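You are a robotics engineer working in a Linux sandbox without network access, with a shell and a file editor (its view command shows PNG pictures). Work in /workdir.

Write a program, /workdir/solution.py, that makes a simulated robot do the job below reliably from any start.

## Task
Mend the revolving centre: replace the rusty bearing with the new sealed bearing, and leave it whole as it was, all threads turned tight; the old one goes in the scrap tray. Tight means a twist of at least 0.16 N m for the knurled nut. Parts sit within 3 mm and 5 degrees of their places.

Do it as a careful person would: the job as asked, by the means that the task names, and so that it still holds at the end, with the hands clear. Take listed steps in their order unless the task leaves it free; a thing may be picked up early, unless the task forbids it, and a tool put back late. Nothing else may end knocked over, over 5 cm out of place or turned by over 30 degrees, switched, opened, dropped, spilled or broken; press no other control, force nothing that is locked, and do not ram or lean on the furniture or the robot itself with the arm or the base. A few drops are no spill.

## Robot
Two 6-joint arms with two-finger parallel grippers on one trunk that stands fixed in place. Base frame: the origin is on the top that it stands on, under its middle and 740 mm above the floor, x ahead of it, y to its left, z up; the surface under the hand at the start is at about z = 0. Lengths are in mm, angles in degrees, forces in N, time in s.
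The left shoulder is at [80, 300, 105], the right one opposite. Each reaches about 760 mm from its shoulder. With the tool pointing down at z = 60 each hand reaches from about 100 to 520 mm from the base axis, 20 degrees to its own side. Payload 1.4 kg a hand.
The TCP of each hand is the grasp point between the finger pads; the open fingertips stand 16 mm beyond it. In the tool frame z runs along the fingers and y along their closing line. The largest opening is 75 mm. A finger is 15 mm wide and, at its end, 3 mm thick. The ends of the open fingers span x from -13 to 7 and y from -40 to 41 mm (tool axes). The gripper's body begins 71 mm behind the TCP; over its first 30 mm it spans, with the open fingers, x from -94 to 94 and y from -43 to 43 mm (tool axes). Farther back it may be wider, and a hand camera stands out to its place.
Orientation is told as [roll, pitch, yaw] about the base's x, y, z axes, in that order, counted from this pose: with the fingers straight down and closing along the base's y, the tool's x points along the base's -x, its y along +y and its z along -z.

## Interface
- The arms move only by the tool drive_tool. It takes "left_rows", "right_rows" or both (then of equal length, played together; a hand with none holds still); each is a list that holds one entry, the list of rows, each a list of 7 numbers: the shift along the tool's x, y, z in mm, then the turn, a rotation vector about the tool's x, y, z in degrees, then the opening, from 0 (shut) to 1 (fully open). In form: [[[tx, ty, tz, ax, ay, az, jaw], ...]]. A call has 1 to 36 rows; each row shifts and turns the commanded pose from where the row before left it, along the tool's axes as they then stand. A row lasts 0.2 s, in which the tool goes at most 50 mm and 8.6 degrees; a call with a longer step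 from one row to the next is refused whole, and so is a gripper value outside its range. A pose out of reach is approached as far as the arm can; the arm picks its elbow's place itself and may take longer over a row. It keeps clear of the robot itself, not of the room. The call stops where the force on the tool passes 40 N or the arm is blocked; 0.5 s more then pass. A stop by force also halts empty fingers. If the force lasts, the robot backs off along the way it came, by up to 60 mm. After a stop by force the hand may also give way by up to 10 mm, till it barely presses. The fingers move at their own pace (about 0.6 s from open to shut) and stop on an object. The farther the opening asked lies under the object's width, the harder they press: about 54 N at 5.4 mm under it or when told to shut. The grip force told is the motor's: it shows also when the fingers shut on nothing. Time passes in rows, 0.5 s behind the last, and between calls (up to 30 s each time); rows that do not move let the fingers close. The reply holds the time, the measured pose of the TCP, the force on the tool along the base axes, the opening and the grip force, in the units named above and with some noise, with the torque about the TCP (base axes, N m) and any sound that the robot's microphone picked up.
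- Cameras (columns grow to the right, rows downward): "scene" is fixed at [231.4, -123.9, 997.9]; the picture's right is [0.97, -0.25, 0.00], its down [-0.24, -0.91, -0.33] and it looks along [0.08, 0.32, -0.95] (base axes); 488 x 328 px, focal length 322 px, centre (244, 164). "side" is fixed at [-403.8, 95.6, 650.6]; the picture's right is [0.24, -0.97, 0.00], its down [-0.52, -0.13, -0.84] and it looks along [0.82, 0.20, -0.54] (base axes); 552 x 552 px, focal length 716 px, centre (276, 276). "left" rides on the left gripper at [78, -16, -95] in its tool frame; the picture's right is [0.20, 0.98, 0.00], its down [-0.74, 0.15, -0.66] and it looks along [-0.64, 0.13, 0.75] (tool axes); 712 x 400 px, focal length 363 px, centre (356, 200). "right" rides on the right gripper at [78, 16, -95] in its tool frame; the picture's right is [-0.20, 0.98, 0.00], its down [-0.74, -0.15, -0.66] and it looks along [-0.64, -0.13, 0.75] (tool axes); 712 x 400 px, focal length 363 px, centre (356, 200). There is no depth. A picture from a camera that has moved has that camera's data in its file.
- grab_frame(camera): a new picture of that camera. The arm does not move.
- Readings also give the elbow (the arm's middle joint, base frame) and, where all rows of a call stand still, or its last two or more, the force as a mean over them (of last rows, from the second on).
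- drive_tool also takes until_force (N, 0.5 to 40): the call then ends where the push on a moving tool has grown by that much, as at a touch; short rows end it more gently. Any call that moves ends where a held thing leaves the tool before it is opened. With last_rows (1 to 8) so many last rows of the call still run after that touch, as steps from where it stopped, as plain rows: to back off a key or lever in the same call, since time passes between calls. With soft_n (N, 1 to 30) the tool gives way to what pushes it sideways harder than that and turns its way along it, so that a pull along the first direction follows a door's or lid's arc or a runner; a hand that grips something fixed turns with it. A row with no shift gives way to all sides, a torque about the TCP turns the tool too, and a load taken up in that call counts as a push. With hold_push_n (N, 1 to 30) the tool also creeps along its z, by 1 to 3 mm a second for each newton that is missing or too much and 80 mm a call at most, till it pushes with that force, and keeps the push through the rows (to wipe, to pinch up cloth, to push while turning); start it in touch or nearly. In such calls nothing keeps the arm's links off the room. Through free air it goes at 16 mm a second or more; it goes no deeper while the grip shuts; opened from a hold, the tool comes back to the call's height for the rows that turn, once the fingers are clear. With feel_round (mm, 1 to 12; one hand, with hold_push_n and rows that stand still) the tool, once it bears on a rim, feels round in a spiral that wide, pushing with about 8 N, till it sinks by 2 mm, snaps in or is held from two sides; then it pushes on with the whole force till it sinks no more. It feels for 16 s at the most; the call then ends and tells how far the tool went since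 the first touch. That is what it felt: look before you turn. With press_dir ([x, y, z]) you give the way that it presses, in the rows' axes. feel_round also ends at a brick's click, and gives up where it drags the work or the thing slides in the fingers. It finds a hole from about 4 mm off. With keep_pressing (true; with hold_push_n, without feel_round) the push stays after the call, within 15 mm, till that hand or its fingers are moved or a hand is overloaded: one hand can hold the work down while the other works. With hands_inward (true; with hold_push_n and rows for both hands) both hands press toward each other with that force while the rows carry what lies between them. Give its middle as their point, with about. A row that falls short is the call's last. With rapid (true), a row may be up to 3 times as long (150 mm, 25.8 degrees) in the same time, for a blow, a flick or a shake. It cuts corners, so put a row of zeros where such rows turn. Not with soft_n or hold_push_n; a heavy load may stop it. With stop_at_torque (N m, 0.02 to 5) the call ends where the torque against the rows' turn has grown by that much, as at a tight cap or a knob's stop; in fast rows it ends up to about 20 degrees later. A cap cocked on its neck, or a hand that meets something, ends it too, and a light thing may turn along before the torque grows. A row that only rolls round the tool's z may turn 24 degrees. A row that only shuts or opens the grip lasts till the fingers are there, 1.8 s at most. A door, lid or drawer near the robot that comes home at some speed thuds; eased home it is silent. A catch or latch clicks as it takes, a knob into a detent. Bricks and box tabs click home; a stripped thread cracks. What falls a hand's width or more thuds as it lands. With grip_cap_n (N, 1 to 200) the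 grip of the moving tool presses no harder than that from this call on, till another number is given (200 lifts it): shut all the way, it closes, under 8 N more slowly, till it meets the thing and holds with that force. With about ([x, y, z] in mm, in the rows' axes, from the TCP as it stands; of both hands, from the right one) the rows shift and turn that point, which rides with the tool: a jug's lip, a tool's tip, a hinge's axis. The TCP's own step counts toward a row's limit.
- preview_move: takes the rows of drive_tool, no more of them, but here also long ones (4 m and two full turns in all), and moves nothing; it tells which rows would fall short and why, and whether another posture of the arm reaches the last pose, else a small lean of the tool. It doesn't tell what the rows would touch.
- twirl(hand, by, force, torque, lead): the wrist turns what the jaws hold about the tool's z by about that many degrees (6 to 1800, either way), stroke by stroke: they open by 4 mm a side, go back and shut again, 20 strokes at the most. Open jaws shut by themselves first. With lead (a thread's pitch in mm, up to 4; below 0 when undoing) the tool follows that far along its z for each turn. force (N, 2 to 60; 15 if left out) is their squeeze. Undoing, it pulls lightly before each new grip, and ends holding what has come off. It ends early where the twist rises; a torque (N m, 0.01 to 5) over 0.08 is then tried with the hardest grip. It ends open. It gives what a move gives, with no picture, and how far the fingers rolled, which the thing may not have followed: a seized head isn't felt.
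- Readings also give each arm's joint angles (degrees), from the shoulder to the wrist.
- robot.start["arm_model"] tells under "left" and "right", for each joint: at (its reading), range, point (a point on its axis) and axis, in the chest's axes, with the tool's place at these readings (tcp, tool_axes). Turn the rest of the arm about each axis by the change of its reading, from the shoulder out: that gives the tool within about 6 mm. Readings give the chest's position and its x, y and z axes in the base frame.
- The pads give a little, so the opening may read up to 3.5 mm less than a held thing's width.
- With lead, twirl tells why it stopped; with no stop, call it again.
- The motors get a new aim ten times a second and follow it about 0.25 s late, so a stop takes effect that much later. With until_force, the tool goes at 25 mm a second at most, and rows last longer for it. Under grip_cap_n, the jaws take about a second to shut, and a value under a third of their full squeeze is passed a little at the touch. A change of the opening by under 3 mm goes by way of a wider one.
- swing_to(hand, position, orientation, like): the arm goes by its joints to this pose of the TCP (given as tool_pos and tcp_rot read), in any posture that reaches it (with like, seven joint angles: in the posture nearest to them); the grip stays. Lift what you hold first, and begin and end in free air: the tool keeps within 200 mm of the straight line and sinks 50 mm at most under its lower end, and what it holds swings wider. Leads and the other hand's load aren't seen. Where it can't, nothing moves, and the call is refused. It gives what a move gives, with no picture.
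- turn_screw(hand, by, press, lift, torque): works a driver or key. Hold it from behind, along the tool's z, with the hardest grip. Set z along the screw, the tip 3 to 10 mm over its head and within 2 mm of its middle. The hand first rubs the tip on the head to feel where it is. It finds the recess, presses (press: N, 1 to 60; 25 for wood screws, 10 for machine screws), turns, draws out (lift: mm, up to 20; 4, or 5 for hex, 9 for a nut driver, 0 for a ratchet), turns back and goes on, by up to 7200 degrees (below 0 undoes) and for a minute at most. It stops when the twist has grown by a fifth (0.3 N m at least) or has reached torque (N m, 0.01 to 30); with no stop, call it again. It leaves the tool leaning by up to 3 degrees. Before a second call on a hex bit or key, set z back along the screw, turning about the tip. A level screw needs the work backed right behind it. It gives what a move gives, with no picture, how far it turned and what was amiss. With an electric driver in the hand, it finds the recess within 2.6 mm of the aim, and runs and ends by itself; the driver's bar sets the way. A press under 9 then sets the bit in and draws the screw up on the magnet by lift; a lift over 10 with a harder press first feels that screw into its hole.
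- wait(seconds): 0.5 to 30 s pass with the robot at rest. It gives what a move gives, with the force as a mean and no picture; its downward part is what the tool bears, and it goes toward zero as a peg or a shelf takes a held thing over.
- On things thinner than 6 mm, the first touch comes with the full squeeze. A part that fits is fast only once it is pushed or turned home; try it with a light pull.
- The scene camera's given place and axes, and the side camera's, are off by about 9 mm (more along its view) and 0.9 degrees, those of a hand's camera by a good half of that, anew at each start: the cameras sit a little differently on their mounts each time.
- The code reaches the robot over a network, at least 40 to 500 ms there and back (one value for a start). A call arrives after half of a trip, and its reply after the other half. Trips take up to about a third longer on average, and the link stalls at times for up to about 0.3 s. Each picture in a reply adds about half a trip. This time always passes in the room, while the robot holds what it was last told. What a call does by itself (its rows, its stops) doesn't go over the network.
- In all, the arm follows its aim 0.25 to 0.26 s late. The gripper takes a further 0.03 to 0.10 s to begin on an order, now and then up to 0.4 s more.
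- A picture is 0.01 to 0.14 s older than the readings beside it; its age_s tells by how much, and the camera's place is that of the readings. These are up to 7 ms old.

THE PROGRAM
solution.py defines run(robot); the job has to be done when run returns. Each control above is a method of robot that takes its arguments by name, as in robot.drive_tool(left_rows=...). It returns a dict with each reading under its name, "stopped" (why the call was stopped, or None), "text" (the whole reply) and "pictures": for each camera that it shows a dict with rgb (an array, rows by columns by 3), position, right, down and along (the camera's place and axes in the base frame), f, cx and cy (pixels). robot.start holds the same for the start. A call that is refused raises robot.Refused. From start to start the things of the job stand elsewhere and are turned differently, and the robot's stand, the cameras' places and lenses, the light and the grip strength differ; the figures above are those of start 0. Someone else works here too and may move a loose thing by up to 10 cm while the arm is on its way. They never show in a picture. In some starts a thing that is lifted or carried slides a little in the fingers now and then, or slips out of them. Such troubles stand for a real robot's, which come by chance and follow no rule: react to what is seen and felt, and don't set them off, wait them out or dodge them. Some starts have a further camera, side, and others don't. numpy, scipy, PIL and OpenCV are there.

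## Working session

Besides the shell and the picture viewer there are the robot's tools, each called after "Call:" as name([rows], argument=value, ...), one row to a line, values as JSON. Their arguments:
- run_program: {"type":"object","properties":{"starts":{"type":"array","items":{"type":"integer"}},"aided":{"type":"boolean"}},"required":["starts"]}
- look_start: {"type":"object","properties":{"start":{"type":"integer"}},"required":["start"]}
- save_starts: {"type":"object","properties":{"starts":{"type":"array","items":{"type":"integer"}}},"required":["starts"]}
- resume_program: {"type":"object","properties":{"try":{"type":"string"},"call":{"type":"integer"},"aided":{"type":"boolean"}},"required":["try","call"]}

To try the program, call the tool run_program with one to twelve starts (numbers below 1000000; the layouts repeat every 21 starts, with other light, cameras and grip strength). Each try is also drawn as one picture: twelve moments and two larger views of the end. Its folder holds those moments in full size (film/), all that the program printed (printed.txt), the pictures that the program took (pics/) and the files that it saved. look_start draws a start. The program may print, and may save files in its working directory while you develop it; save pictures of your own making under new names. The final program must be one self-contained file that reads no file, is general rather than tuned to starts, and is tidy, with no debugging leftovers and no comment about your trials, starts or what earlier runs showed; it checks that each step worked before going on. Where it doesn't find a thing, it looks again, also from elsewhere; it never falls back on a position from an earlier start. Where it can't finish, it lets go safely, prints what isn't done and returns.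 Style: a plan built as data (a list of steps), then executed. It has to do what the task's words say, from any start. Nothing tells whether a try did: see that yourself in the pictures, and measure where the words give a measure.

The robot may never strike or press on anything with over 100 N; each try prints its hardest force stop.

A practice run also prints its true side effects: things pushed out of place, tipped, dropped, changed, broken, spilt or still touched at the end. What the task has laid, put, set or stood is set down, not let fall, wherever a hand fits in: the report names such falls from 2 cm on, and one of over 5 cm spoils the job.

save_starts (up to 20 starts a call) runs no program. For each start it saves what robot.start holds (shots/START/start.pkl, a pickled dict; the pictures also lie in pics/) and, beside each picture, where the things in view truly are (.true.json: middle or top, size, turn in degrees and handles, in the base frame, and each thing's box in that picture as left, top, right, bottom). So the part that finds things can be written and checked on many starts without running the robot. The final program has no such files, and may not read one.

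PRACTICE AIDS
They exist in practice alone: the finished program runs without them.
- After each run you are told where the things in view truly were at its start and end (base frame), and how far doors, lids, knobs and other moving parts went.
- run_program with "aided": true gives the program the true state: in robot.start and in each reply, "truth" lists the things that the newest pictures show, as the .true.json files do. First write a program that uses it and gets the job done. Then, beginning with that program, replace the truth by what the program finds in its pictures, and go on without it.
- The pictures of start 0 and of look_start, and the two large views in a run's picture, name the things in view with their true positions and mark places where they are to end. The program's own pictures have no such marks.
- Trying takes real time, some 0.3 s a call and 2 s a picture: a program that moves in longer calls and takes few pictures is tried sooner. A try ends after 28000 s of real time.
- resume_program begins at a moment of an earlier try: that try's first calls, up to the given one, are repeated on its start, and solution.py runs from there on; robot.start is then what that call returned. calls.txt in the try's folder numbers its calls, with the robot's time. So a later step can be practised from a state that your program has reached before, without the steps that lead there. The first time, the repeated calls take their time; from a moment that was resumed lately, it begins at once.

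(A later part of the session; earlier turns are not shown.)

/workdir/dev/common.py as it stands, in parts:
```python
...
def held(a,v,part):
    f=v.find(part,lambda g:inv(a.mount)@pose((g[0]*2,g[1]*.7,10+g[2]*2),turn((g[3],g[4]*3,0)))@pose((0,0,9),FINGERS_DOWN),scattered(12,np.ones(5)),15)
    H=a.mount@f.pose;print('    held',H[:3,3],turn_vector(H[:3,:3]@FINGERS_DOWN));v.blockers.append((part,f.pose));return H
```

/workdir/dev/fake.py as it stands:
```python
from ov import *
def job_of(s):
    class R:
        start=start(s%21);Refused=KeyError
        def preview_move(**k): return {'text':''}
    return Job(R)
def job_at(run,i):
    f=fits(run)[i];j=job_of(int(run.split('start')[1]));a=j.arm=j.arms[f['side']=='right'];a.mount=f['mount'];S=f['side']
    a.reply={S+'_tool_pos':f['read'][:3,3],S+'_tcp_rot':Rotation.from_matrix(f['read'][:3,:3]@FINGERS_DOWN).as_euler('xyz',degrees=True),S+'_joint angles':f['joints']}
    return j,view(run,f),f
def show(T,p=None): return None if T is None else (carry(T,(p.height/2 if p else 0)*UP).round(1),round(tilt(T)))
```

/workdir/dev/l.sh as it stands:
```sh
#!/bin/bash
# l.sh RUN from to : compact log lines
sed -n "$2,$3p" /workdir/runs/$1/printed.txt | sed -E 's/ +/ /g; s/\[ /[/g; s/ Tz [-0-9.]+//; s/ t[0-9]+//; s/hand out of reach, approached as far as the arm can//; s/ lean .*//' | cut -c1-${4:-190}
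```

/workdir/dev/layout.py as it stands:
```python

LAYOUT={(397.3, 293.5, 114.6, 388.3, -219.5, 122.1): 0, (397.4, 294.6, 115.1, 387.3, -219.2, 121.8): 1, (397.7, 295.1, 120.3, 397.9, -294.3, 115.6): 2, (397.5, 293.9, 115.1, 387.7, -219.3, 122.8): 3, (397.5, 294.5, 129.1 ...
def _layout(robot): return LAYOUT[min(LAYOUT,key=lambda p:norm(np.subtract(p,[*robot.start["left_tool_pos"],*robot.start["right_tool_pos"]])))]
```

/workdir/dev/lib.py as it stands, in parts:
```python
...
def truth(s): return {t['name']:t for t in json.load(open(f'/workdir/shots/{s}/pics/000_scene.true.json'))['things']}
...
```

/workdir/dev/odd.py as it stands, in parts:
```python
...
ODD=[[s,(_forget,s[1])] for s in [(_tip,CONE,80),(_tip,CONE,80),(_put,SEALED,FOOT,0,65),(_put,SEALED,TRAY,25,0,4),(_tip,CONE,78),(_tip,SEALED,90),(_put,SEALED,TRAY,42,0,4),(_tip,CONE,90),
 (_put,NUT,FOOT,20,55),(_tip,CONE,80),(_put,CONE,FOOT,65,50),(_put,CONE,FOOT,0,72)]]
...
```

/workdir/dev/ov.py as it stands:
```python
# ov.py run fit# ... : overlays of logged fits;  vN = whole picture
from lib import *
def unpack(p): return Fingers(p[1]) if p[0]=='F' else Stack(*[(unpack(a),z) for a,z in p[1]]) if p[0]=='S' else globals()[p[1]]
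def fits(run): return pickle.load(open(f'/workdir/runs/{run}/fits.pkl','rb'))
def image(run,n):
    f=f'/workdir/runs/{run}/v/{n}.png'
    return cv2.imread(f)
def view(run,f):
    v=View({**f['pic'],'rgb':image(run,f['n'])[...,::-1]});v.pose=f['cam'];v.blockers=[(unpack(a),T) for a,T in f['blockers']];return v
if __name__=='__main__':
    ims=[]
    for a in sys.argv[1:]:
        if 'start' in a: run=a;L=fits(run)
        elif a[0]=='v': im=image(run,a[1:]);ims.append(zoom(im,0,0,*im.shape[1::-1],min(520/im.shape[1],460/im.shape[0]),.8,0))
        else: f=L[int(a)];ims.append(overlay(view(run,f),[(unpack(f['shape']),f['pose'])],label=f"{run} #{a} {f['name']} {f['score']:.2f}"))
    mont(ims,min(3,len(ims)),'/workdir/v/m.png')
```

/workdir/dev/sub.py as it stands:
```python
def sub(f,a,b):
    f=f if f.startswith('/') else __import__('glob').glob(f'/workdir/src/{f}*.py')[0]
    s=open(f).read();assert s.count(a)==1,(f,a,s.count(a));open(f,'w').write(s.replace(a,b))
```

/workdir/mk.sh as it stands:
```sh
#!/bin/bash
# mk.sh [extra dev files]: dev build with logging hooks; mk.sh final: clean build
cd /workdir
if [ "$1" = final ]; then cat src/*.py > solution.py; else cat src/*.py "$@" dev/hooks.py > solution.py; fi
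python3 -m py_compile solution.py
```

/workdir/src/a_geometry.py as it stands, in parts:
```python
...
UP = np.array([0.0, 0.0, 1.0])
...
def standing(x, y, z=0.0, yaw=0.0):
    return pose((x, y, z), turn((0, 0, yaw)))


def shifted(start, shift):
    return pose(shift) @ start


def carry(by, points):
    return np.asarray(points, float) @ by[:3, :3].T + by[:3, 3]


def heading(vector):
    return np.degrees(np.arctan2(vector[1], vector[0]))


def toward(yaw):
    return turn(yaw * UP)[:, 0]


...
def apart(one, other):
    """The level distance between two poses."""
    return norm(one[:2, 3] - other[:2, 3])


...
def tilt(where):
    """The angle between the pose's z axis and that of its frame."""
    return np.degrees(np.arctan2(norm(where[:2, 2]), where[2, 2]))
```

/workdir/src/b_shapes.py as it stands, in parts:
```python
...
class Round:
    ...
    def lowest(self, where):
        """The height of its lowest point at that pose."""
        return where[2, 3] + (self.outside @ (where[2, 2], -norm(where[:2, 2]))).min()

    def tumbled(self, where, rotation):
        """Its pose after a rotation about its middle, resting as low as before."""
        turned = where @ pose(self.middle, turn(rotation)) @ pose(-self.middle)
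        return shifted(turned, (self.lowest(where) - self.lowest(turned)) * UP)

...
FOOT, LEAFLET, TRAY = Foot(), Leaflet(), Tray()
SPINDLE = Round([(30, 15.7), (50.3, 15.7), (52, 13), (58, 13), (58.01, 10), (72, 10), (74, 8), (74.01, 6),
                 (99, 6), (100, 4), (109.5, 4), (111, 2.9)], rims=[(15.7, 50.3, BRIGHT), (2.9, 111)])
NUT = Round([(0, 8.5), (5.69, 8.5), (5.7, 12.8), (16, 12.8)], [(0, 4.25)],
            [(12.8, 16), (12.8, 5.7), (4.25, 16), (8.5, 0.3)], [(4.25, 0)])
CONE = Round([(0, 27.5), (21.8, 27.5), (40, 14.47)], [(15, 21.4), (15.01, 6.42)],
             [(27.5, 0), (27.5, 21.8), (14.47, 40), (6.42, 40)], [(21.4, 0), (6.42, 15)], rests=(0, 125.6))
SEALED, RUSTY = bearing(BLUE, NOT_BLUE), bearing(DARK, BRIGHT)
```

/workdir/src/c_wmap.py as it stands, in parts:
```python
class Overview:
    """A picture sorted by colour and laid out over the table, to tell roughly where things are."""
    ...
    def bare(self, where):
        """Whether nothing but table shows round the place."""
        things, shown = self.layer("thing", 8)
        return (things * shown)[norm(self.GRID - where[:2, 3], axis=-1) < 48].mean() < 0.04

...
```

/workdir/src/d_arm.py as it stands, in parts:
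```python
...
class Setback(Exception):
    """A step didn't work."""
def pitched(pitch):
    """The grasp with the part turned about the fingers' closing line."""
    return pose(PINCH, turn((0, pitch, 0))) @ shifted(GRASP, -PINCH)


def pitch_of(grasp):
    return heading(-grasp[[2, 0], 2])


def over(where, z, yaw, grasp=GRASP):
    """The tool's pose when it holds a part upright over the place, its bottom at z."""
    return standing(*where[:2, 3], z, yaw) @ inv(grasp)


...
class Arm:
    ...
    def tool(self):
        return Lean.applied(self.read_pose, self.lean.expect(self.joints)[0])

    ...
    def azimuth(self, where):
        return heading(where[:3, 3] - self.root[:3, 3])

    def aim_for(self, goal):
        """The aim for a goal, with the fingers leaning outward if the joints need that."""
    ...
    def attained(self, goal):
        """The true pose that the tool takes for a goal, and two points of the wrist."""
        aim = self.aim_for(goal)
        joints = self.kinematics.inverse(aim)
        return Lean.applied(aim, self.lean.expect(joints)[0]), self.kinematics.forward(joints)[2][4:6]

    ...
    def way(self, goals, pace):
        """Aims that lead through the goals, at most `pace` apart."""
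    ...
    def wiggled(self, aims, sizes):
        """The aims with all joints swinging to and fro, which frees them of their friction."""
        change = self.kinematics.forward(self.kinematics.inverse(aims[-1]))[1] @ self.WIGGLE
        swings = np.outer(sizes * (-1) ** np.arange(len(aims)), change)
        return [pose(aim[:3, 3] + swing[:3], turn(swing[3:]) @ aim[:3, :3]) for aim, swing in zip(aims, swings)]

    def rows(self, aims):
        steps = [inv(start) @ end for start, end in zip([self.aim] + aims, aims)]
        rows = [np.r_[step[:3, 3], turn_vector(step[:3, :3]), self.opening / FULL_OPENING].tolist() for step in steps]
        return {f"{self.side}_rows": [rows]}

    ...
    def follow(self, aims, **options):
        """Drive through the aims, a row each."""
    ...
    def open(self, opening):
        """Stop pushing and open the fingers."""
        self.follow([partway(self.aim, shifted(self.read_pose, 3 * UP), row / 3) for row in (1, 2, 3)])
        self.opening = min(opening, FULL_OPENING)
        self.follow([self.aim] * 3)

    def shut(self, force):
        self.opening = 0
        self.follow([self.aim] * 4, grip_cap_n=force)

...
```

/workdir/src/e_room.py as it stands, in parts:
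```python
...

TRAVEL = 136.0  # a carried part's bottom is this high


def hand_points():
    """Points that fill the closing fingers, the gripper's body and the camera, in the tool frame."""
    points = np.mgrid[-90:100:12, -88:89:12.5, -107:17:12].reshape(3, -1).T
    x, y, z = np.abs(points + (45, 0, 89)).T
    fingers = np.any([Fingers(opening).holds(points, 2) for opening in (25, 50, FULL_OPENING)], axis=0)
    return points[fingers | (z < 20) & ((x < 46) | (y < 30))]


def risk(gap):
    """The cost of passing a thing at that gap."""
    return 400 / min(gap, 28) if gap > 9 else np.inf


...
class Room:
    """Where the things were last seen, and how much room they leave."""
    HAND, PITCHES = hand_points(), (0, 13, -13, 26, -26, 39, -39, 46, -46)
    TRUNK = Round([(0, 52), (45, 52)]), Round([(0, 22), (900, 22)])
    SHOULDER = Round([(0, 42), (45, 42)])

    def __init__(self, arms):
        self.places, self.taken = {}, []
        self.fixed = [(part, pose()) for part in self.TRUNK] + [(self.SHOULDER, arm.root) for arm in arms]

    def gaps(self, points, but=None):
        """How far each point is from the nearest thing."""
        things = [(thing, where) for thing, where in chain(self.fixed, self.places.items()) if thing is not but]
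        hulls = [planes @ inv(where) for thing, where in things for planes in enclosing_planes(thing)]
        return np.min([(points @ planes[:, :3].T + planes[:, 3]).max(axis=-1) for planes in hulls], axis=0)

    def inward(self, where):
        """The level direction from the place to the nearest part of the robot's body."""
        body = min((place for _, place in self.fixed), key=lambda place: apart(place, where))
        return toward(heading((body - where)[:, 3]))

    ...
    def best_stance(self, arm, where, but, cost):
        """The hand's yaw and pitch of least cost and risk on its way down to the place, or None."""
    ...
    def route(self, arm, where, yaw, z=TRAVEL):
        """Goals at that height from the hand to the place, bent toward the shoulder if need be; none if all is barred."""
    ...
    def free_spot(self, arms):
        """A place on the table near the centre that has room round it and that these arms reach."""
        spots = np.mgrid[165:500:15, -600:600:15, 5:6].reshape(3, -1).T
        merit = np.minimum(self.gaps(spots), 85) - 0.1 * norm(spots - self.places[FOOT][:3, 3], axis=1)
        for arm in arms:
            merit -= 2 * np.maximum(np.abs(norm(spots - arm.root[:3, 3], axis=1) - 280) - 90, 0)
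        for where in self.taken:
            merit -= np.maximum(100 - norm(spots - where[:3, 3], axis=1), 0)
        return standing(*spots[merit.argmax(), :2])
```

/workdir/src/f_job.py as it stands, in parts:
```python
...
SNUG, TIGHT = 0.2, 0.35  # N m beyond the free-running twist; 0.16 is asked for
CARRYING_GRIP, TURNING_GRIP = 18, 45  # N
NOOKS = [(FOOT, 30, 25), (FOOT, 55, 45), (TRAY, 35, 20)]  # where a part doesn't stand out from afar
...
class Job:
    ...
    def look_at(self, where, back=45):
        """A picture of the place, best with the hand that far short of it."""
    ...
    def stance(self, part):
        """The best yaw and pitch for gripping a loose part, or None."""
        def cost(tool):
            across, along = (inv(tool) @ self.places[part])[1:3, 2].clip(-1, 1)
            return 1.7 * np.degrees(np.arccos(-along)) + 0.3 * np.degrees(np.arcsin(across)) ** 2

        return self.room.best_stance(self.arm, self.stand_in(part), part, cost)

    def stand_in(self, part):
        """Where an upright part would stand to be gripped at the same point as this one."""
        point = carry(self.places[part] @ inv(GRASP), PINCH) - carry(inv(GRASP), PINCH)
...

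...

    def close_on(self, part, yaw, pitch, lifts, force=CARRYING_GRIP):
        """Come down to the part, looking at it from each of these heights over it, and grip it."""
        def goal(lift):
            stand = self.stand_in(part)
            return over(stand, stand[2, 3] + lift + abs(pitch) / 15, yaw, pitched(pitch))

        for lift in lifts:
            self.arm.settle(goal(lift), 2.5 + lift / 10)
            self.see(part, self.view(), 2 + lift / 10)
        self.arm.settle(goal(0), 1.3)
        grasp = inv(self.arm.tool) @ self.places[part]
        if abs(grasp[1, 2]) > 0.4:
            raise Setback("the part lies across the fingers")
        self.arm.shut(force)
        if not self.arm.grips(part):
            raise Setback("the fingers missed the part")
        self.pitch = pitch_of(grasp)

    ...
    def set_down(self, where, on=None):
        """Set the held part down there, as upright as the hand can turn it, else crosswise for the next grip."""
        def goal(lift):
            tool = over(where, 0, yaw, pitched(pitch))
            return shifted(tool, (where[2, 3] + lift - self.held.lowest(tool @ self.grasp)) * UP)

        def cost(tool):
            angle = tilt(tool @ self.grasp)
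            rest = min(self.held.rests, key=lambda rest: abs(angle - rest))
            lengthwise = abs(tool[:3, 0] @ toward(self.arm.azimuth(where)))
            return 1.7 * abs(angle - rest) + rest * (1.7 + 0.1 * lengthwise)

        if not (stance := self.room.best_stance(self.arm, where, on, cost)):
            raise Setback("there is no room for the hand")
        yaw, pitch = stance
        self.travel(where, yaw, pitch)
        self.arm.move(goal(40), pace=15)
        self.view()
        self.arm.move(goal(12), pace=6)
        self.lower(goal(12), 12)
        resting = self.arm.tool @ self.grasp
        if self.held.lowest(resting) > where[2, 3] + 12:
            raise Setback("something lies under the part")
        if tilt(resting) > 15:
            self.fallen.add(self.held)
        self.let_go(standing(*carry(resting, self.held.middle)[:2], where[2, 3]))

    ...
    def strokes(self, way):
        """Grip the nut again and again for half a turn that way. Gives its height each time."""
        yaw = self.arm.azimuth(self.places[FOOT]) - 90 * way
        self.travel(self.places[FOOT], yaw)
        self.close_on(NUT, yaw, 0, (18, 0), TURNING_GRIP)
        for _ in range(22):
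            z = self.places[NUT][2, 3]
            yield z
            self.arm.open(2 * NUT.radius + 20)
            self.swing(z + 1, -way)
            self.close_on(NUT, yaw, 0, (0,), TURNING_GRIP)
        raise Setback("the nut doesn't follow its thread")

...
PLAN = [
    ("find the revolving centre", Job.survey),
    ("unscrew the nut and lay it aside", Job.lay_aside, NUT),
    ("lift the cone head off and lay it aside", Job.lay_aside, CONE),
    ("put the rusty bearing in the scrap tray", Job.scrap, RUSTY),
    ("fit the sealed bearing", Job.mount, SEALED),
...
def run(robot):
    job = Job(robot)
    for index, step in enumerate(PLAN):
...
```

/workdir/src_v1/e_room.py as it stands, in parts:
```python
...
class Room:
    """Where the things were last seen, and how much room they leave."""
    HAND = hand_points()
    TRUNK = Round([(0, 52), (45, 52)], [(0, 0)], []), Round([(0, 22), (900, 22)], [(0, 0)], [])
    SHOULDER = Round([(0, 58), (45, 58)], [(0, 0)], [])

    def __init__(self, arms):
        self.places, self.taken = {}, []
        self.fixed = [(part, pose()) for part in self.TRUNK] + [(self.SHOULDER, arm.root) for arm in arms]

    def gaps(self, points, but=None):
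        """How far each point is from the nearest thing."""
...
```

```bash
cd /workdir && tail -c 1200 <(grep -v '^$' runs/026*/printed.txt); echo; grep -h "fall short\|short by" runs/02[2-7]*/printed.txt | grep "^  c" | sed -E 's/ +/ /g; s/\[ /[/g; s/F \[.*\{/{/' | cut -c1-220 | awk 'NR%3==0' | head -40; echo; for p in NUT CONE RUSTY SEALED; do echo $p; grep -h "view $p" runs/02[2-3]*/printed.txt | awk '{print $5}' | sort -n | awk '{a[NR]=$1} END{print a[1],a[2],a[3],a[int(NR/10)],a[int(NR/2)],NR}';  grep -h "view $p" runs/027*/printed.txt | awk '{print $5}' | sort -n | awk '{a[NR]=$1} END{print a[1],a[2],a[3],a[int(NR/10)],a[int(NR/2)],NR}'; done
```

```text
nd would fall short: row 1, 2, 3 (row 1: the arm would meet the robot's body; short by 5.0 mm and 0.0 degrees; no clear posture reaches the last pose from here)
inn 12 right hand would fall short: row 1, 2, 3 (row 1: the arm would meet the robot's body; short by 12.0 mm and 0.0 degrees; no clear posture reaches the last pose from here)
inn 30 right hand would fall short: row 1, 2, 3 (row 1: the arm would meet the robot's body; short by 30.0 mm and 0.0 degrees; no clear posture reaches the last pose from here)
down 5 every row is in reach
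down 12 every row is in reach
down 30 every row is in reach
side 5 every row is in reach
side 12 every row is in reach
side 30 right hand would fall short: row 3 (row 3: the arm would meet the robot's body; short by 24.0 mm and 0.0 degrees; no clear posture reaches the last pose from here; it does with the tool turned by [13.0, 4.0, -7.0] degrees about th
side2 5 every row is in reach
side2 12 every row is in reach
side2 30 every row is in reach
  c23 t537 r  2 [ 133.9 -170.2   55.4] [ 1.5 41.5 70.4] F [-0.5 -1.1 -1.1] Tz -0.01 w 74.9 0.2 
  c24 t538 r  6 [ 126.5 -189.8  153.4] [-0.7 -3.5 69.6] F [-0.3  0.3  1.2] Tz -0.05 w 74.9 0.0 
cpu 0 views 1

 c198 t534 r settle<close_on 17 [125.7 -188.8 50.1] [1.6 42.3 70.5] {'right hand out of reach, approached as far as the arm can': "row 3 (row 3: the arm would meet the robot's body; short by 4.0 mm and 2.0 degrees)"}
 c351 t604 r rise<travel 9 [124.7 -190.2 49.9] [1.6 42. 70.8] {'right hand out of reach, approached as far as the arm can': "row 1 (row 1: the arm would meet the robot's body; short by 11.0 mm and 5.0 degrees)"}
 c354 t608 r rise<travel 9 [124.7 -190.3 49.9] [1.6 42. 70.8] {'right hand out of reach, approached as far as the arm can': "row 1 (row 1: the arm would meet the robot's body; short by 11.0 mm and 5.0 degrees)"}
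 c357 t611 r rise<travel 9 [124.6 -190.4 49.9] [1.6 42. 70.9] {'right hand out of reach, approached as far as the arm can': "row 1 (row 1: the arm would meet the robot's body; short by 11.0 mm and 5.0 degrees)"}
 c360 t614 r rise<travel 9 [124.6 -190.5 49.9] [1.6 42. 70.9] {'right hand out of reach, approached as far as the arm can': "row 1 (row 1: the arm would meet the robot's body; short by 12.0 mm and 5.0 degrees)"}
 c363 t618 r rise<travel 9 [124.5 -190.6 49.9] [1.6 42. 70.9] {'right hand out of reach, approached as far as the arm can': "row 1 (row 1: the arm would meet the robot's body; short by 11.0 mm and 5.0 degrees)"}
 c223 t580 l travel<look_at 23 [124.7 426.2 167.6] [2.1 -1.8 70.1] {'left hand out of reach, approached as far as the arm can': 'row 6 (row 6: joint 4 at its end (1 is at the shoulder); short by 12.0 mm and 5.0 degrees)'
 c426 t866 l settle<close_on 17 [179.4 251.9 21.8] [-1.2 -27.1 19.7] {'left hand out of reach, approached as far as the arm can': "row 3 (row 3: the arm would meet the robot's body; short by 3.0 mm and 1.0 degrees)", 'st
 c260 t684 l settle<close_on 17 [199.5 245.6 17.2] [0.1 -25.6 8.7] {'left hand out of reach, approached as far as the arm can': "row 3 (row 3: the arm would meet the robot's body; short by 5.0 mm and 1.0 degrees)"}
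 c263 t686 l recover 1 [203.6 243.6 14.6] [0.3 -25.5 8.8] {'left hand out of reach, approached as far as the arm can': "row 1 (row 1: the arm would meet the robot's body; short by 12.0 mm and 0.0 degrees)"}
 c373 t1015 r travel<withdraw 36 [171.2 262.5 164.6] [-24.1 -28.3 134.7] {'right hand out of reach, approached as far as the arm can': 'row 3 (row 3: the arm would meet the other arm; short by 8.0 mm and 6.0 degrees)'}
 c376 t1022 r travel<withdraw 36 [172.5 263.1 163.4] [-24.3 -28.2 134.3] {'right hand out of reach, approached as far as the arm can': 'row 1 (row 1: the arm would meet the other arm; short by 5.0 mm and 8.0 degrees)'}
 c379 t1030 r travel<withdraw 36 [172.4 263.2 163.3] [-24.3 -28.2 134.3] {'right hand out of reach, approached as far as the arm can': 'row 1 (row 1: the arm would meet the other arm; short by 5.0 mm and 8.0 degrees)'}
 c382 t1038 r travel<withdraw 36 [172.5 263.3 163.1] [-24.2 -28.2 134.3] {'right hand out of reach, approached as far as the arm can': 'row 1 (row 1: the arm would meet the other arm; short by 5.0 mm and 8.0 degrees)'}
 c385 t1046 r travel<withdraw 36 [172.5 263.4 162.9] [-24.2 -28.2 134.3] {'right hand out of reach, approached as far as the arm can': 'row 1 (row 1: the arm would meet the other arm; short by 5.0 mm and 8.0 degrees)'}
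 c388 t1053 r travel<withdraw 36 [172.7 263.5 162.5] [-24.2 -28.2 134.2] {'right hand out of reach, approached as far as the arm can': 'row 1 (row 1: the arm would meet the other arm; short by 5.0 mm and 8.0 degrees)'}

NUT
0.57 0.59 0.59 0.62 0.68 86
0.60 0.61 0.61 0.61 0.72 39
CONE
0.62 0.70 0.70 0.71 0.75 84
0.20 0.20 0.21 0.35 0.78 163
RUSTY
0.71 0.72 0.72 0.72 0.80 32
0.71 0.72 0.76 0.72 0.82 26
SEALED
0.57 0.61 0.64 0.65 0.73 59
0.63 0.66 0.66 0.67 0.77 48
```

```bash
cd /workdir/dev && cp -r ../src ../src_v2 && python3 - <<'EOF'
from sub import sub
sub('d_','''    def reaches(self, route, descent, margin):
        """Whether the arm keeps clear of the robot's body on the route, and on the descent shifted by the margin."""
        aims = [self.aim_for(goal) for goal in route] + [shifted(self.aim_for(goal), margin) for goal in descent]
        return "fall short" not in self.robot.preview_move(**self.rows(aims))["text"]
''','''    def free(self, aims):
        """Whether the arm keeps clear of the rest of the robot at these aims."""
        return "would meet" not in self.robot.preview_move(**self.rows(aims))["text"]

    def reaches(self, route, descent, margin):
        """Whether the arm is free on the route, and to wiggle within the margin round the descent."""
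        try:
            aims = [self.aim_for(goal) for goal in route[::len(route) // 10 + 1] + descent]
            for goal, yaw in product(descent[-3::2], range(0, 360, 90)):
                beside = shifted(goal, margin * toward(self.azimuth(goal) + yaw) - 5 * UP)
                aims += self.wiggled([self.aim_for(beside)] * 2, 1)
            return self.free(aims)
        except (Setback, self.robot.Refused):
            return False

    def back_off(self):
        """Step away from the part of the robot that is in the way."""
        steps = [20 * toward(yaw) + 8 * UP for yaw in range(0, 360, 45)]
        if steps := [step for step in steps if self.free([shifted(self.aim, step)])]:
            self.reply = self.robot.drive_tool(**self.rows([shifted(self.aim, np.mean(steps, axis=0))]))
            self.aim = self.read_pose
''')
sub('d_','''            if self.reply["stopped"] or "out of reach" in self.reply["text"]:
                self.aim = self.read_pose
                raise Setback(self.reply["stopped"] or "the arm falls short")
''','''            if (stopped := self.reply["stopped"]) or "out of reach" in self.reply["text"]:
                self.aim = self.read_pose
                if "would meet" in self.reply["text"]:
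                    self.back_off()
                raise Setback(stopped or "the arm falls short")
''')
sub('e_','''    def inward(self, where):
        """The level direction from the place to the nearest part of the robot's body."""
        body = min((place for _, place in self.fixed), key=lambda place: apart(place, where))
        return toward(heading((body - where)[:, 3]))

''','')
sub('e_','range(-100, 101, 10), self.PITCHES','range(-130, 131, 10), self.PITCHES')
sub('e_','''            for margin, total in ((22, total), (12, total + risk(gap))):
                if route and total < best and arm.reaches(route, descent, margin * self.inward(where)):
''','''            for margin, total in ((16, total), (6, total + risk(gap))):
                if route and total < best and arm.reaches(route, descent, margin):
''')
sub('e_','''    def free_spot(self, arms):
        """A place on the table near the centre that has room round it and that these arms reach."""''','''    def free_spot(self, arms, room):
        """A place on the table near the centre that has that much room round it and that these arms reach."""''')
sub('e_','np.minimum(self.gaps(spots), 85)','np.minimum(self.gaps(spots), room)')
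sub('f_','''        """After a setback, free the hand, note a part that was lost and let go of what isn't carried."""
        if "robot's body" in self.arm.reply["text"]:
            self.arm.follow([shifted(self.arm.aim, -15 * self.room.inward(self.arm.aim))])
''','''        """After a setback, note a part that was lost and let go of what isn't carried."""
''')
sub('f_','if fit.score > 0.4:\n                self.grasp','if fit.score > 0.48:\n                self.grasp')
sub('f_','''            rest = min(self.held.rests, key=lambda rest: abs(angle - rest))
            lengthwise = abs(tool[:3, 0] @ toward(self.arm.azimuth(where)))
            return 1.7 * abs(angle - rest) + rest * (1.7 + 0.1 * lengthwise)
''','''            rest = self.held.flank * (angle > TIPPING)
            lengthwise = abs(tool[:3, 1] @ toward(self.arm.azimuth(where) + 90))
            return 1.7 * abs(angle - rest) + rest * (1.7 + 0.3 * lengthwise)
''')
sub('f_','TRIES = 6\n','TIPPING = 44  # a part that is tilted less rights itself\nTRIES = 6\n')
sub('f_','''            spot = self.room.free_spot({self.arm, self.worker})
            if Overview(self.look_at(spot)).bare(spot):
                return self.set_down(spot)
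            self.room.taken.append(spot)
''','''            spot = self.room.free_spot({self.arm, self.worker}, 130 if self.askew else 85)
            self.room.tried.append(spot)
            if Overview(self.look_at(spot)).bare(spot):
                self.set_down(spot)
                return self.room.tried.clear()
''')
sub('e_','self.places, self.taken = {}, []','self.places, self.tried = {}, []')
sub('e_','for where in self.taken:','for where in self.tried:')
sub('b_','    Its rests are the tilts at which it may be laid on the table.','    Its flank is a tilt at which it may be laid on the table when it can\'t be stood up.')
sub('b_','rims_below=(), rests=(0,)):\n        self.outside, self.bore, self.rests = np.array(outside, float), np.array(bore, float), rests','rims_below=(), flank=0):\n        self.outside, self.bore, self.flank = np.array(outside, float), np.array(bore, float), flank')
sub('b_','rests=(0, 125.6)','flank=125.6')
EOF
cd .. && ./mk.sh && dev/l.sh 027_start46 395 530 150 | grep -v "settle<\|ease<\|TRUE" | cut -c1-130 | head -70
```

```text
 c273 l travel<look_at 5 [250.3 255.8 155.7] [-0.5 3.4 -13.6] F [2.6 -0.2 1.4] w 74.4 0.1 
 fit#79 v54 sight FOOT+SPINDLE+SEALED 0.80 g [-0.1 0.1 0.1 0.3 0.6 0.1] 
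 sight [264.2 253.3 0. ]@92 grasp at [250.4 255.7 138.1]
 fit#80 v54 sight_on_spindle CONE 0.28 g [2.3 -1.2 -0.8 -0.6 -1.3] 
Looking further: the part isn't where it was.
 c275 l travel<withdraw 22 [94.3 490.6 153.9] [0. 3.7 79.3] F [0.4 -3.3 -2. ] w 74.4 0.1 
 candidates v55 CONE ((0.56 [311.5 41.1 0. ]@15) (0.46 [283.7 265.6 0. ]@59) (0.39 [279.3 257.3 0. ]@90))
 best_stance (-45.82 0)
 c278 l travel<look_at 32 [278.2 78.2 155.3] [-0.8 -0.8 -45.9] F [-2.3 3.6 -2.1] w 74.4 0.1 
 fit#81 v56 sight CONE 0.81 g [-0.1 -0.2 0.6 -0. 0.6 0.1 1. ] 
 sight [311.9 50.6 40.3]@171/179 grasp at [279.1 77.2 139.7]
 best_stance (-34.72 46)
 c281 l travel<pick_up 11 [299.8 57.4 138.1] [-0.9 -40. -34.8] F [2. -1.1 2. ] w 74.4 0.1 
 fit#82 v57 sight CONE 0.68 g [0. 0.1 -0.5 0.4 -0.4 0. -0. ] 
 sight [314.5 47.6 40.1]@171/180 grasp at [313.4 47.2 82.9]
 fit#83 v58 sight CONE 0.76 g [-0. 0. -0.2 0.1 0.2 0. 0. ] 
 sight [315.2 48.6 40.1]@171/180 grasp at [321.8 44. 48.4]
 fit#84 v59 sight CONE 0.80 g [0. -0. -0.2 -0.7 -0.2 -0. 0. ] 
 sight [313.8 48.2 40.1]@171/180 grasp at [320.3 43.6 26. ]
 c290 l shut<close_on 4 [307.7 52.2 30. ] [-0.7 -43.2 -34.2] F [0.6 0.3 -0.7] w 54.6 16.4 
 c291 l rise<pick_up 10 [300.1 59.5 113.7] [0.8 -38.3 -35.4] F [0.3 0.3 -6.9] w 54.6 16.6 
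 c292 l rise<pick_up 1 [299. 59.5 123.9] [0.9 -38. -35.6] F [0.5 -0.1 -7.2] w 54.6 16.8 
 c293 l rise<pick_up 1 [299.4 59.2 136.2] [0.9 -38.1 -35.6] F [0.9 -0.6 -6.1] w 54.6 16.8 
 free_spot [180. 135. 0.]@0
 c294 l travel<look_at 20 [156. 169.1 169.2] [-0.2 -4.8 -53.3] F [2.2 -1.8 -2. ] w 54.6 16.3 
 fit#85 v60 view CONE 0.77 g [0.8 -0. 0.6 -0.2 -0. ] held [-4.4 -0. 5.2] [-0.1 -133.8 0.2]
 bare v60 True
 best_stance (-143.96 -13)
 c297 l travel<set_down 15 [168.2 128.5 163.7] [4.1 9.6 -144.2] F [-0.4 0.2 -1.7] w 54.6 17.2 
 c298 l set_down<park 7 [174.1 132. 76.6] [-2.5 13. -144.2] F [-0.2 -0.1 -2.9] w 54.6 16.3 
 fit#86 v61 view CONE 0.76 g [0.7 0.3 0.9 0.7 -0.1] held [-4.7 0.2 5.9] [0.3 -134.1 -0.8]
 c300 l set_down<park 5 [175.9 130.6 50.2] [-2.4 12.8 -144.2] F [-1.1 -0.9 -3.3] w 54.6 16.1 
 c304 l open<let_go 3 [175.7 131.1 40.9] [-2.8 12.9 -144.2] F [-0.2 2.3 -3.1] w 54.6 16.3 
 c305 l open<let_go 3 [176. 131.3 41. ] [-2.8 12.9 -144.2] F [-0.7 0.8 -1.7] w 74.7 0.0 
 fit#87 v62 sight CONE 0.61 g [0. 0.1 -1.5 0.1 0.1 -0.4 0.5] 
 sight [174.8 128.8 35. ]@-88/125 grasp at [179.2 133.7 25.2]
 best_stance (-144.08 13)
 c308 l rise<look_at 9 [176.2 130. 143.9] [-1.5 12.5 -144.3] F [1. -0.2 -2.1] w 74.7 0.1 
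 c309 l travel<look_at 15 [153.4 162.4 153.6] [0.1 1.8 -57.5] F [0.8 -2.6 1.4] w 74.7 0.0 
 fit#88 v63 sight CONE 0.70 g [0. 0. -0.4 -0.2 -0.2 -0. 0. ] 
 sight [171.4 126.7 35.4]@-90/126 grasp at [153.8 162.1 137.5]
 best_stance (-145.24 13)
 c313 l travel<pick_up 15 [183.9 133.7 153. ] [-1.4 -11. -143.6] F [1.2 -3.2 2.1] w 74.7 0.1 
 fit#89 v64 sight CONE 0.75 g [-0.1 -0. -0.8 -0.4 -0.1 0. -0. ] 
 sight [168.2 125.9 35.2]@-89/126 grasp at [175.6 131.9 78. ]
 fit#90 v65 sight CONE 0.79 g [-0.1 0. -0.5 0.2 0.1 0. 0. ] 
 sight [168.9 126.4 35.2]@-89/126 grasp at [173.8 126. 41.8]
 fit#91 v66 sight CONE 0.83 g [0. -0. -0.1 -0.4 -0.2 -0. -0. ] 
 sight [168.1 125.9 35.2]@-89/126 grasp at [171.5 131.2 21.1]
 c321 l shut<close_on 4 [175.9 131.9 36. ] [-3.2 -13.4 -144.6] F [0. 0.8 0.2] w 54.9 15.9 
 c322 l rise<pick_up 10 [175. 133.8 136.5] [-3.4 -13.6 -144.4] F [0.2 0.9 -6.4] w 54.8 16.6 
 c323 l rise<pick_up 1 [172.8 137.2 147.9] [-0.1 -13.9 -145.2] F [0.7 0.2 -6.3] w 54.8 16.1 
 free_spot [180. 135. 0.]@0
 c324 l travel<look_at 15 [153.3 167. 167.3] [-1.3 -4.8 -55.2] F [0.9 -2.6 -2.6] w 54.8 16.2 
 fit#92 v67 view CONE 0.83 g [0.3 -0.1 -0.4 -0. -3. ] held [-6.4 -0.1 3.4] [-0. -127.8 0. ]
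 bare v67 True
 best_stance (36.04 0)
 c328 l travel<set_down 14 [179.9 136.5 164.6] [-2. 0.9 34.9] F [1.5 -2.3 -3.2] w 54.8 16.7 
 c329 l set_down<park 7 [177.8 138.6 75.7] [3.7 1. 36. ] F [1.4 0.9 -1.9] w 54.8 16.4 
 fit#93 v68 view CONE 0.79 g [0.1 0.3 0.3 0.2 -2.8] held [-7.1 0.2 5.4] [0.1 -127.1 -0.2]
 c331 l set_down<park 5 [180.2 136.9 49.4] [3.4 0.8 36.1] F [0.4 0.3 -1.8] w 54.8 17.0 
 c336 l open<let_go 3 [180.2 137.6 38.1] [3.1 1. 36.4] F [-0.5 -0.2 -0.5] w 54.8 16.8 
 c337 l open<let_go 3 [179.7 137.4 38.1] [3.2 0.9 36.3] F [-0.6 0.8 -0.8] w 74.7 0.1 
 fit#94 v69 sight CONE 0.77 g [0. 0. 0.6 -0.5 0.7 0.5 -0.5] 
 sight [179.8 150.2 35. ]@-70/125 grasp at [179.6 137.6 22. ]
 best_stance (-133.49 -26)
 c340 l rise<look_at 10 [181.6 137.2 144. ] [2.4 0.8 36.3] F [-0.5 0.1 -2.2] w 74.7 0.1 
 c341 l travel<look_at 14 [156. 181.2 151.7] [-0.4 0.8 -50. ] F [1.6 -1.5 2.4] w 74.7 0.2 
 fit#95 v70 sight CONE 0.80 g [-0.2 -0. 1. 0.2 0.1 0. 0. ] 
 sight [182.3 151.9 35. ]@-70/126 grasp at [156.6 180.5 135.8]
```

```bash
cd /workdir/dev && python3 - <<'EOF'
from sub import sub
sub('f_','CARRYING_GRIP, TURNING_GRIP = 18, 45  # N','LIGHT_GRIP, FIRM_GRIP = 18, 45  # N')
sub('f_','force=CARRYING_GRIP','force=LIGHT_GRIP')
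sub('f_','(18, 0), TURNING_GRIP','(18, 0), FIRM_GRIP')
sub('f_','(0,), TURNING_GRIP','(0,), FIRM_GRIP')
sub('f_','        self.arm.shut(force)\n','        self.arm.shut(FIRM_GRIP if tilt(self.places[part]) > TIPPING else force)\n')
EOF
cd .. && ./mk.sh && cat > dev/d11.py <<'EOF'
from fake import *
for s in (4,1,9):
    j=job_of(s);t=truth(s);P=j.places;w=lambda n:standing(*t[n]['centre'][:2],0,t[n]['yaw'])
    P[FOOT]=P[SPINDLE]=w('cone head')
    if 'scrap tray' in t: P[TRAY]=w('scrap tray')
    if 'leaflet' in t: P[LEAFLET]=w('leaflet')
    j.arm=j.worker
    P[NUT]=j.room.free_spot({j.arm},85)
    spot=j.room.free_spot({j.arm},130);print(s,P[FOOT][:2,3],P[NUT][:2,3],spot[:2,3],j.room.gaps(spot[:3,3]+5*UP),apart(spot,j.arm.root))
    for h in (0,60,90,120,180,270):
        t0=time.time()
        P[CONE]=CONE.tumbled(spot@standing(0,0,0,j.arm.azimuth(spot)+h),(0,125.6,0))
        st=j.stance(CONE);W=P.pop(CONE)
        if not st: print(h,None);continue
        P[CONE]=W;S=j.stand_in(CONE);P.pop(CONE)
        g=inv(j.arm.attained(over(S,S[2,3],st[0],pitched(st[1])))[0])@W
        s2=j.room.best_stance(j.arm,spot,None,lambda T:1.7*tilt(T@g))
        print('  ',h,round(st[0]-j.arm.azimuth(spot)),st[1],'held',round(pitch_of(g)),'release',round(s2[0]-j.arm.azimuth(spot)),s2[1],round(tilt(j.arm.attained(over(spot,0,s2[0],pitched(s2[1])))[0]@g)),round(time.time()-t0,1))
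EOF
cd dev && timeout 550 python3 d11.py
```

```text
4 [265. 250.] [180. 135.] [300.  45.] 131.31538823165943 350.1785258978626
   0 0 -39 held 109 release -10 39 70 8.4
   60 59 -13 held 113 release -10 39 74 6.1
   90 -91 46 held -80 release -70 -39 41 16.7
   120 -61 46 held -80 release -70 -39 41 17.3
   180 0 46 held -80 release -70 -39 41 16.5
   270 91 46 held -80 release -70 -39 41 16.4
1 [364. 202.] [270. 285.] [180. 150.] 130.94721390199126 192.09372712298546
   0 0 -46 held 86 release -30 39 47 5.2
   60 58 -26 held 100 release -30 39 61 6.3
   90 -93 26 held -100 release 0 -39 61 6.0
   120 -62 46 held -80 release 0 -39 41 4.8
   180 0 39 held -87 release 0 -39 48 5.0
   270 -87 -26 held 100 release -30 39 61 5.8
9 [215. 300.] [210. 150.] [210.   0.] 137.2 335.4549448137559
   0 0 -39 held 107 release 0 39 68 7.3
   60 59 -39 held 89 release 0 39 50 4.6
   90 -92 39 held -87 release 70 -39 48 15.7
   120 -61 46 held -80 release 70 -39 41 13.4
   180 0 46 held -80 release 70 -39 41 14.0
   270 92 39 held -87 release 70 -39 48 12.3
```

```bash
cd /workdir/dev && python3 - <<'EOF'
from sub import sub
sub('f_','''        if not (stance := self.room.best_stance(self.arm, where, on, cost)):
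            raise Setback("there is no room for the hand")
        yaw, pitch = stance
''','''        righted = inv(pitched(np.clip(pitch_of(self.grasp), min(PITCHES), max(PITCHES)))) @ self.grasp
        if not (stance := self.room.best_stance(self.arm, shifted(where, -self.held.lowest(righted) * UP), on, cost)):
            raise Setback("there is no room for the hand")
        yaw, pitch = stance
''')
sub('e_','    HAND, PITCHES = hand_points(), (0, 13, -13, 26, -26, 39, -39, 46, -46)\n','    HAND = hand_points()\n')
sub('e_','self.PITCHES','PITCHES')
sub('e_',"is this high\n","is this high\nPITCHES = (0, 13, -13, 26, -26, 39, -39, 46, -46)\n")
sub('e_','''    def free_spot(self, arms, room):
        """A place on the table near the centre that has that much room round it and that these arms reach."""
''','''    def free_spot(self, arms, roomy):
        """A free place on the table near the centre that these arms reach. A roomy one lets the hand pitch."""
        room, nearest = (130, 290) if roomy else (85, 190)
''')
sub('e_','''            merit -= 2 * np.maximum(np.abs(norm(spots - arm.root[:3, 3], axis=1) - 280) - 90, 0)
''','''            reach = norm(spots - arm.root[:3, 3], axis=1)
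            merit -= 2 * np.abs(reach - reach.clip(nearest, 370))
''')
sub('f_','130 if self.askew else 85','self.askew')
sub('/workdir/dev/d11.py','{j.arm},85','{j.arm},False')
sub('/workdir/dev/d11.py','best_stance(j.arm,spot,','best_stance(j.arm,shifted(spot,-CONE.lowest(inv(pitched(np.clip(pitch_of(g),-46,46)))@g)*UP),')
EOF
cd .. && ./mk.sh && cd dev && timeout 550 python3 d11.py
```

```text
4 [265. 250.] [180. 135.] [300.  45.] 131.31538823165943 350.1785258978626
   0 0 -39 held 109 release -10 46 63 5.6
   60 59 -13 held 113 release -20 46 67 4.0
   90 -91 46 held -80 release -70 -39 41 13.4
   120 -61 46 held -80 release -70 -39 41 13.1
   180 0 46 held -80 release -70 -39 41 13.7
   270 91 46 held -80 release -70 -39 41 13.9
1 [364. 202.] [270. 285.] [225.  60.] 136.69700551341987 291.247317584214
   0 0 -39 held 101 release 0 46 55 3.8
   60 58 -26 held 100 release 0 46 54 3.3
   90 88 -46 held 80 release 0 39 41 1.9
   120 -62 46 held -80 release -60 -39 41 8.2
   180 0 46 held -80 release -60 -39 41 8.5
   270 -88 -46 held 80 release 0 39 41 2.0
9 [215. 300.] [210. 150.] [210.   0.] 137.2 335.4549448137559
   0 0 -39 held 107 release 0 46 61 5.2
   60 59 -39 held 89 release 0 46 43 3.0
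   90 -92 39 held -87 release 70 -39 48 16.3
   120 -61 46 held -80 release 70 -39 41 14.5
   180 0 46 held -80 release 70 -39 41 16.0
   270 92 39 held -87 release 70 -39 48 15.0
```

```bash
cd /workdir/dev && cat > d12.py <<'EOF'
from fake import *
import cProfile,pstats
def go():
  for s in (2,9,1):
    j=job_of(s);t=truth(s);P=j.places;w=lambda n:standing(*t[n]['centre'][:2],0,t[n]['yaw'])
    P[FOOT]=P[SPINDLE]=w('cone head')
    if 'scrap tray' in t: P[TRAY]=w('scrap tray')
    if 'leaflet' in t: P[LEAFLET]=w('leaflet')
    j.arm=j.worker;out=[];t0=time.time()
    for x,y in [(0,58),(0,75),(0,100),(50,55),(65,35),(90,0),(90,50)]:
      for sg in (1,-1):
        P[SEALED]=standing(*carry(P[FOOT],(x*sg,y*sg,0)))
        st=j.stance(SEALED)
        out.append(f"({x*sg},{y*sg}) r{apart(P[SEALED],j.arm.root):.0f}:"+(f"{st[0]-j.arm.azimuth(P[SEALED]):.0f}/{st[1]}" if st else 'None'))
    print(s,*out,round(time.time()-t0))
cProfile.run('go()','/tmp/p');pstats.Stats('/tmp/p').sort_stats('cumtime').print_stats(10)
EOF
timeout 550 python3 d12.py | cut -c1-400 | grep -v '^$'
```

```text
2 (0,58) r268:30/-26 (0,-58) r155:30/39 (0,75) r284:50/0 (0,-75) r139:-120/0 (0,100) r309:-30/0 (0,-100) r116:-80/0 (50,55) r278:20/0 (-50,-55) r150:100/0 (65,35) r266:0/0 (-65,-35) r171:120/-26 (90,0) r248:-20/0 (-90,0) r209:40/0 (90,50) r291:10/0 (-90,-50) r160:70/0 69
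9 (0,58) r213:None (0,-58) r97:None (0,75) r230:None (0,-75) r80:None (0,100) r255:30/26 (0,-100) r55:None (50,55) r216:20/0 (-50,-55) r112:70/0 (65,35) r201:None (-65,-35) r136:None (90,0) r179:-20/0 (-90,0) r179:20/0 (90,50) r224:20/0 (-90,-50) r138:120/0 255
1 (0,58) r372:None (0,-58) r269:-30/26 (0,75) r388:30/0 (0,-75) r255:100/0 (0,100) r411:60/0 (0,-100) r235:90/0 (50,55) r352:-10/0 (-50,-55) r301:60/0 (65,35) r329:-40/0 (-65,-35) r326:110/-13 (90,0) r290:-70/0 (-90,0) r369:10/0 (90,50) r339:-30/0 (-90,-50) r332:40/0 78
Tue Dec 22 22:52:09 2026    /tmp/p
         440003842 function calls (440003834 primitive calls) in 402.065 seconds
   Ordered by: cumulative time
   List reduced from 282 to 10 due to restriction <10>
   ncalls  tottime  percall  cumtime  percall filename:lineno(function)
        1    0.000    0.000  402.065  402.065 {built-in method builtins.exec}
        1    0.000    0.000  402.065  402.065 <string>:1(<module>)
        1    0.001    0.001  402.065  402.065 /workdir/dev/d12.py:3(go)
       42    0.001    0.000  402.020    9.572 /workdir/src/f_job.py:213(stance)
       42    0.068    0.002  402.016    9.572 /workdir/src/e_room.py:57(best_stance)
     4065    0.166    0.000  392.478    0.097 /workdir/src/e_room.py:47(clearance)
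    15795    0.079    0.000  380.021    0.024 /workdir/src/d_arm.py:166(attained)
    17283    0.998    0.000  358.134    0.021 /workdir/src/d_arm.py:154(aim_for)
   180292   11.198    0.000  355.265    0.002 /workdir/src/d_arm.py:52(inverse)
  1340451   61.788    0.000  245.183    0.000 /workdir/src/d_arm.py:41(forward)
```

```bash
cd /workdir && python3 - <<'EOF'
s=open('dev/odd.py').read()
i=s.index('ODD=')
s=s[:i]+'''ODD={0:(_tip,CONE,80),1:(_tip,CONE,80),2:(_put,SEALED,FOOT,0,65),4:(_tip,CONE,78),9:(_tip,CONE,80),11:(_put,CONE,FOOT,0,72),12:(_put,SEALED,FOOT,10,78),14:(_put,SEALED,FOOT,60,45)}
_run0=run
def run(robot):
    k=_layout(robot)
    if k in ODD:
        print('scenario',k)
        PLAN[4:4]=[(f'dev {s[0].__name__}',*s) for s in (ODD[k],(_forget,ODD[k][1]))]
        del PLAN[-4:-2]
    _run0(robot)
'''
open('dev/odd.py','w').write(s)
EOF
./mk.sh dev/layout.py dev/odd.py
```

```text
(no output)
```

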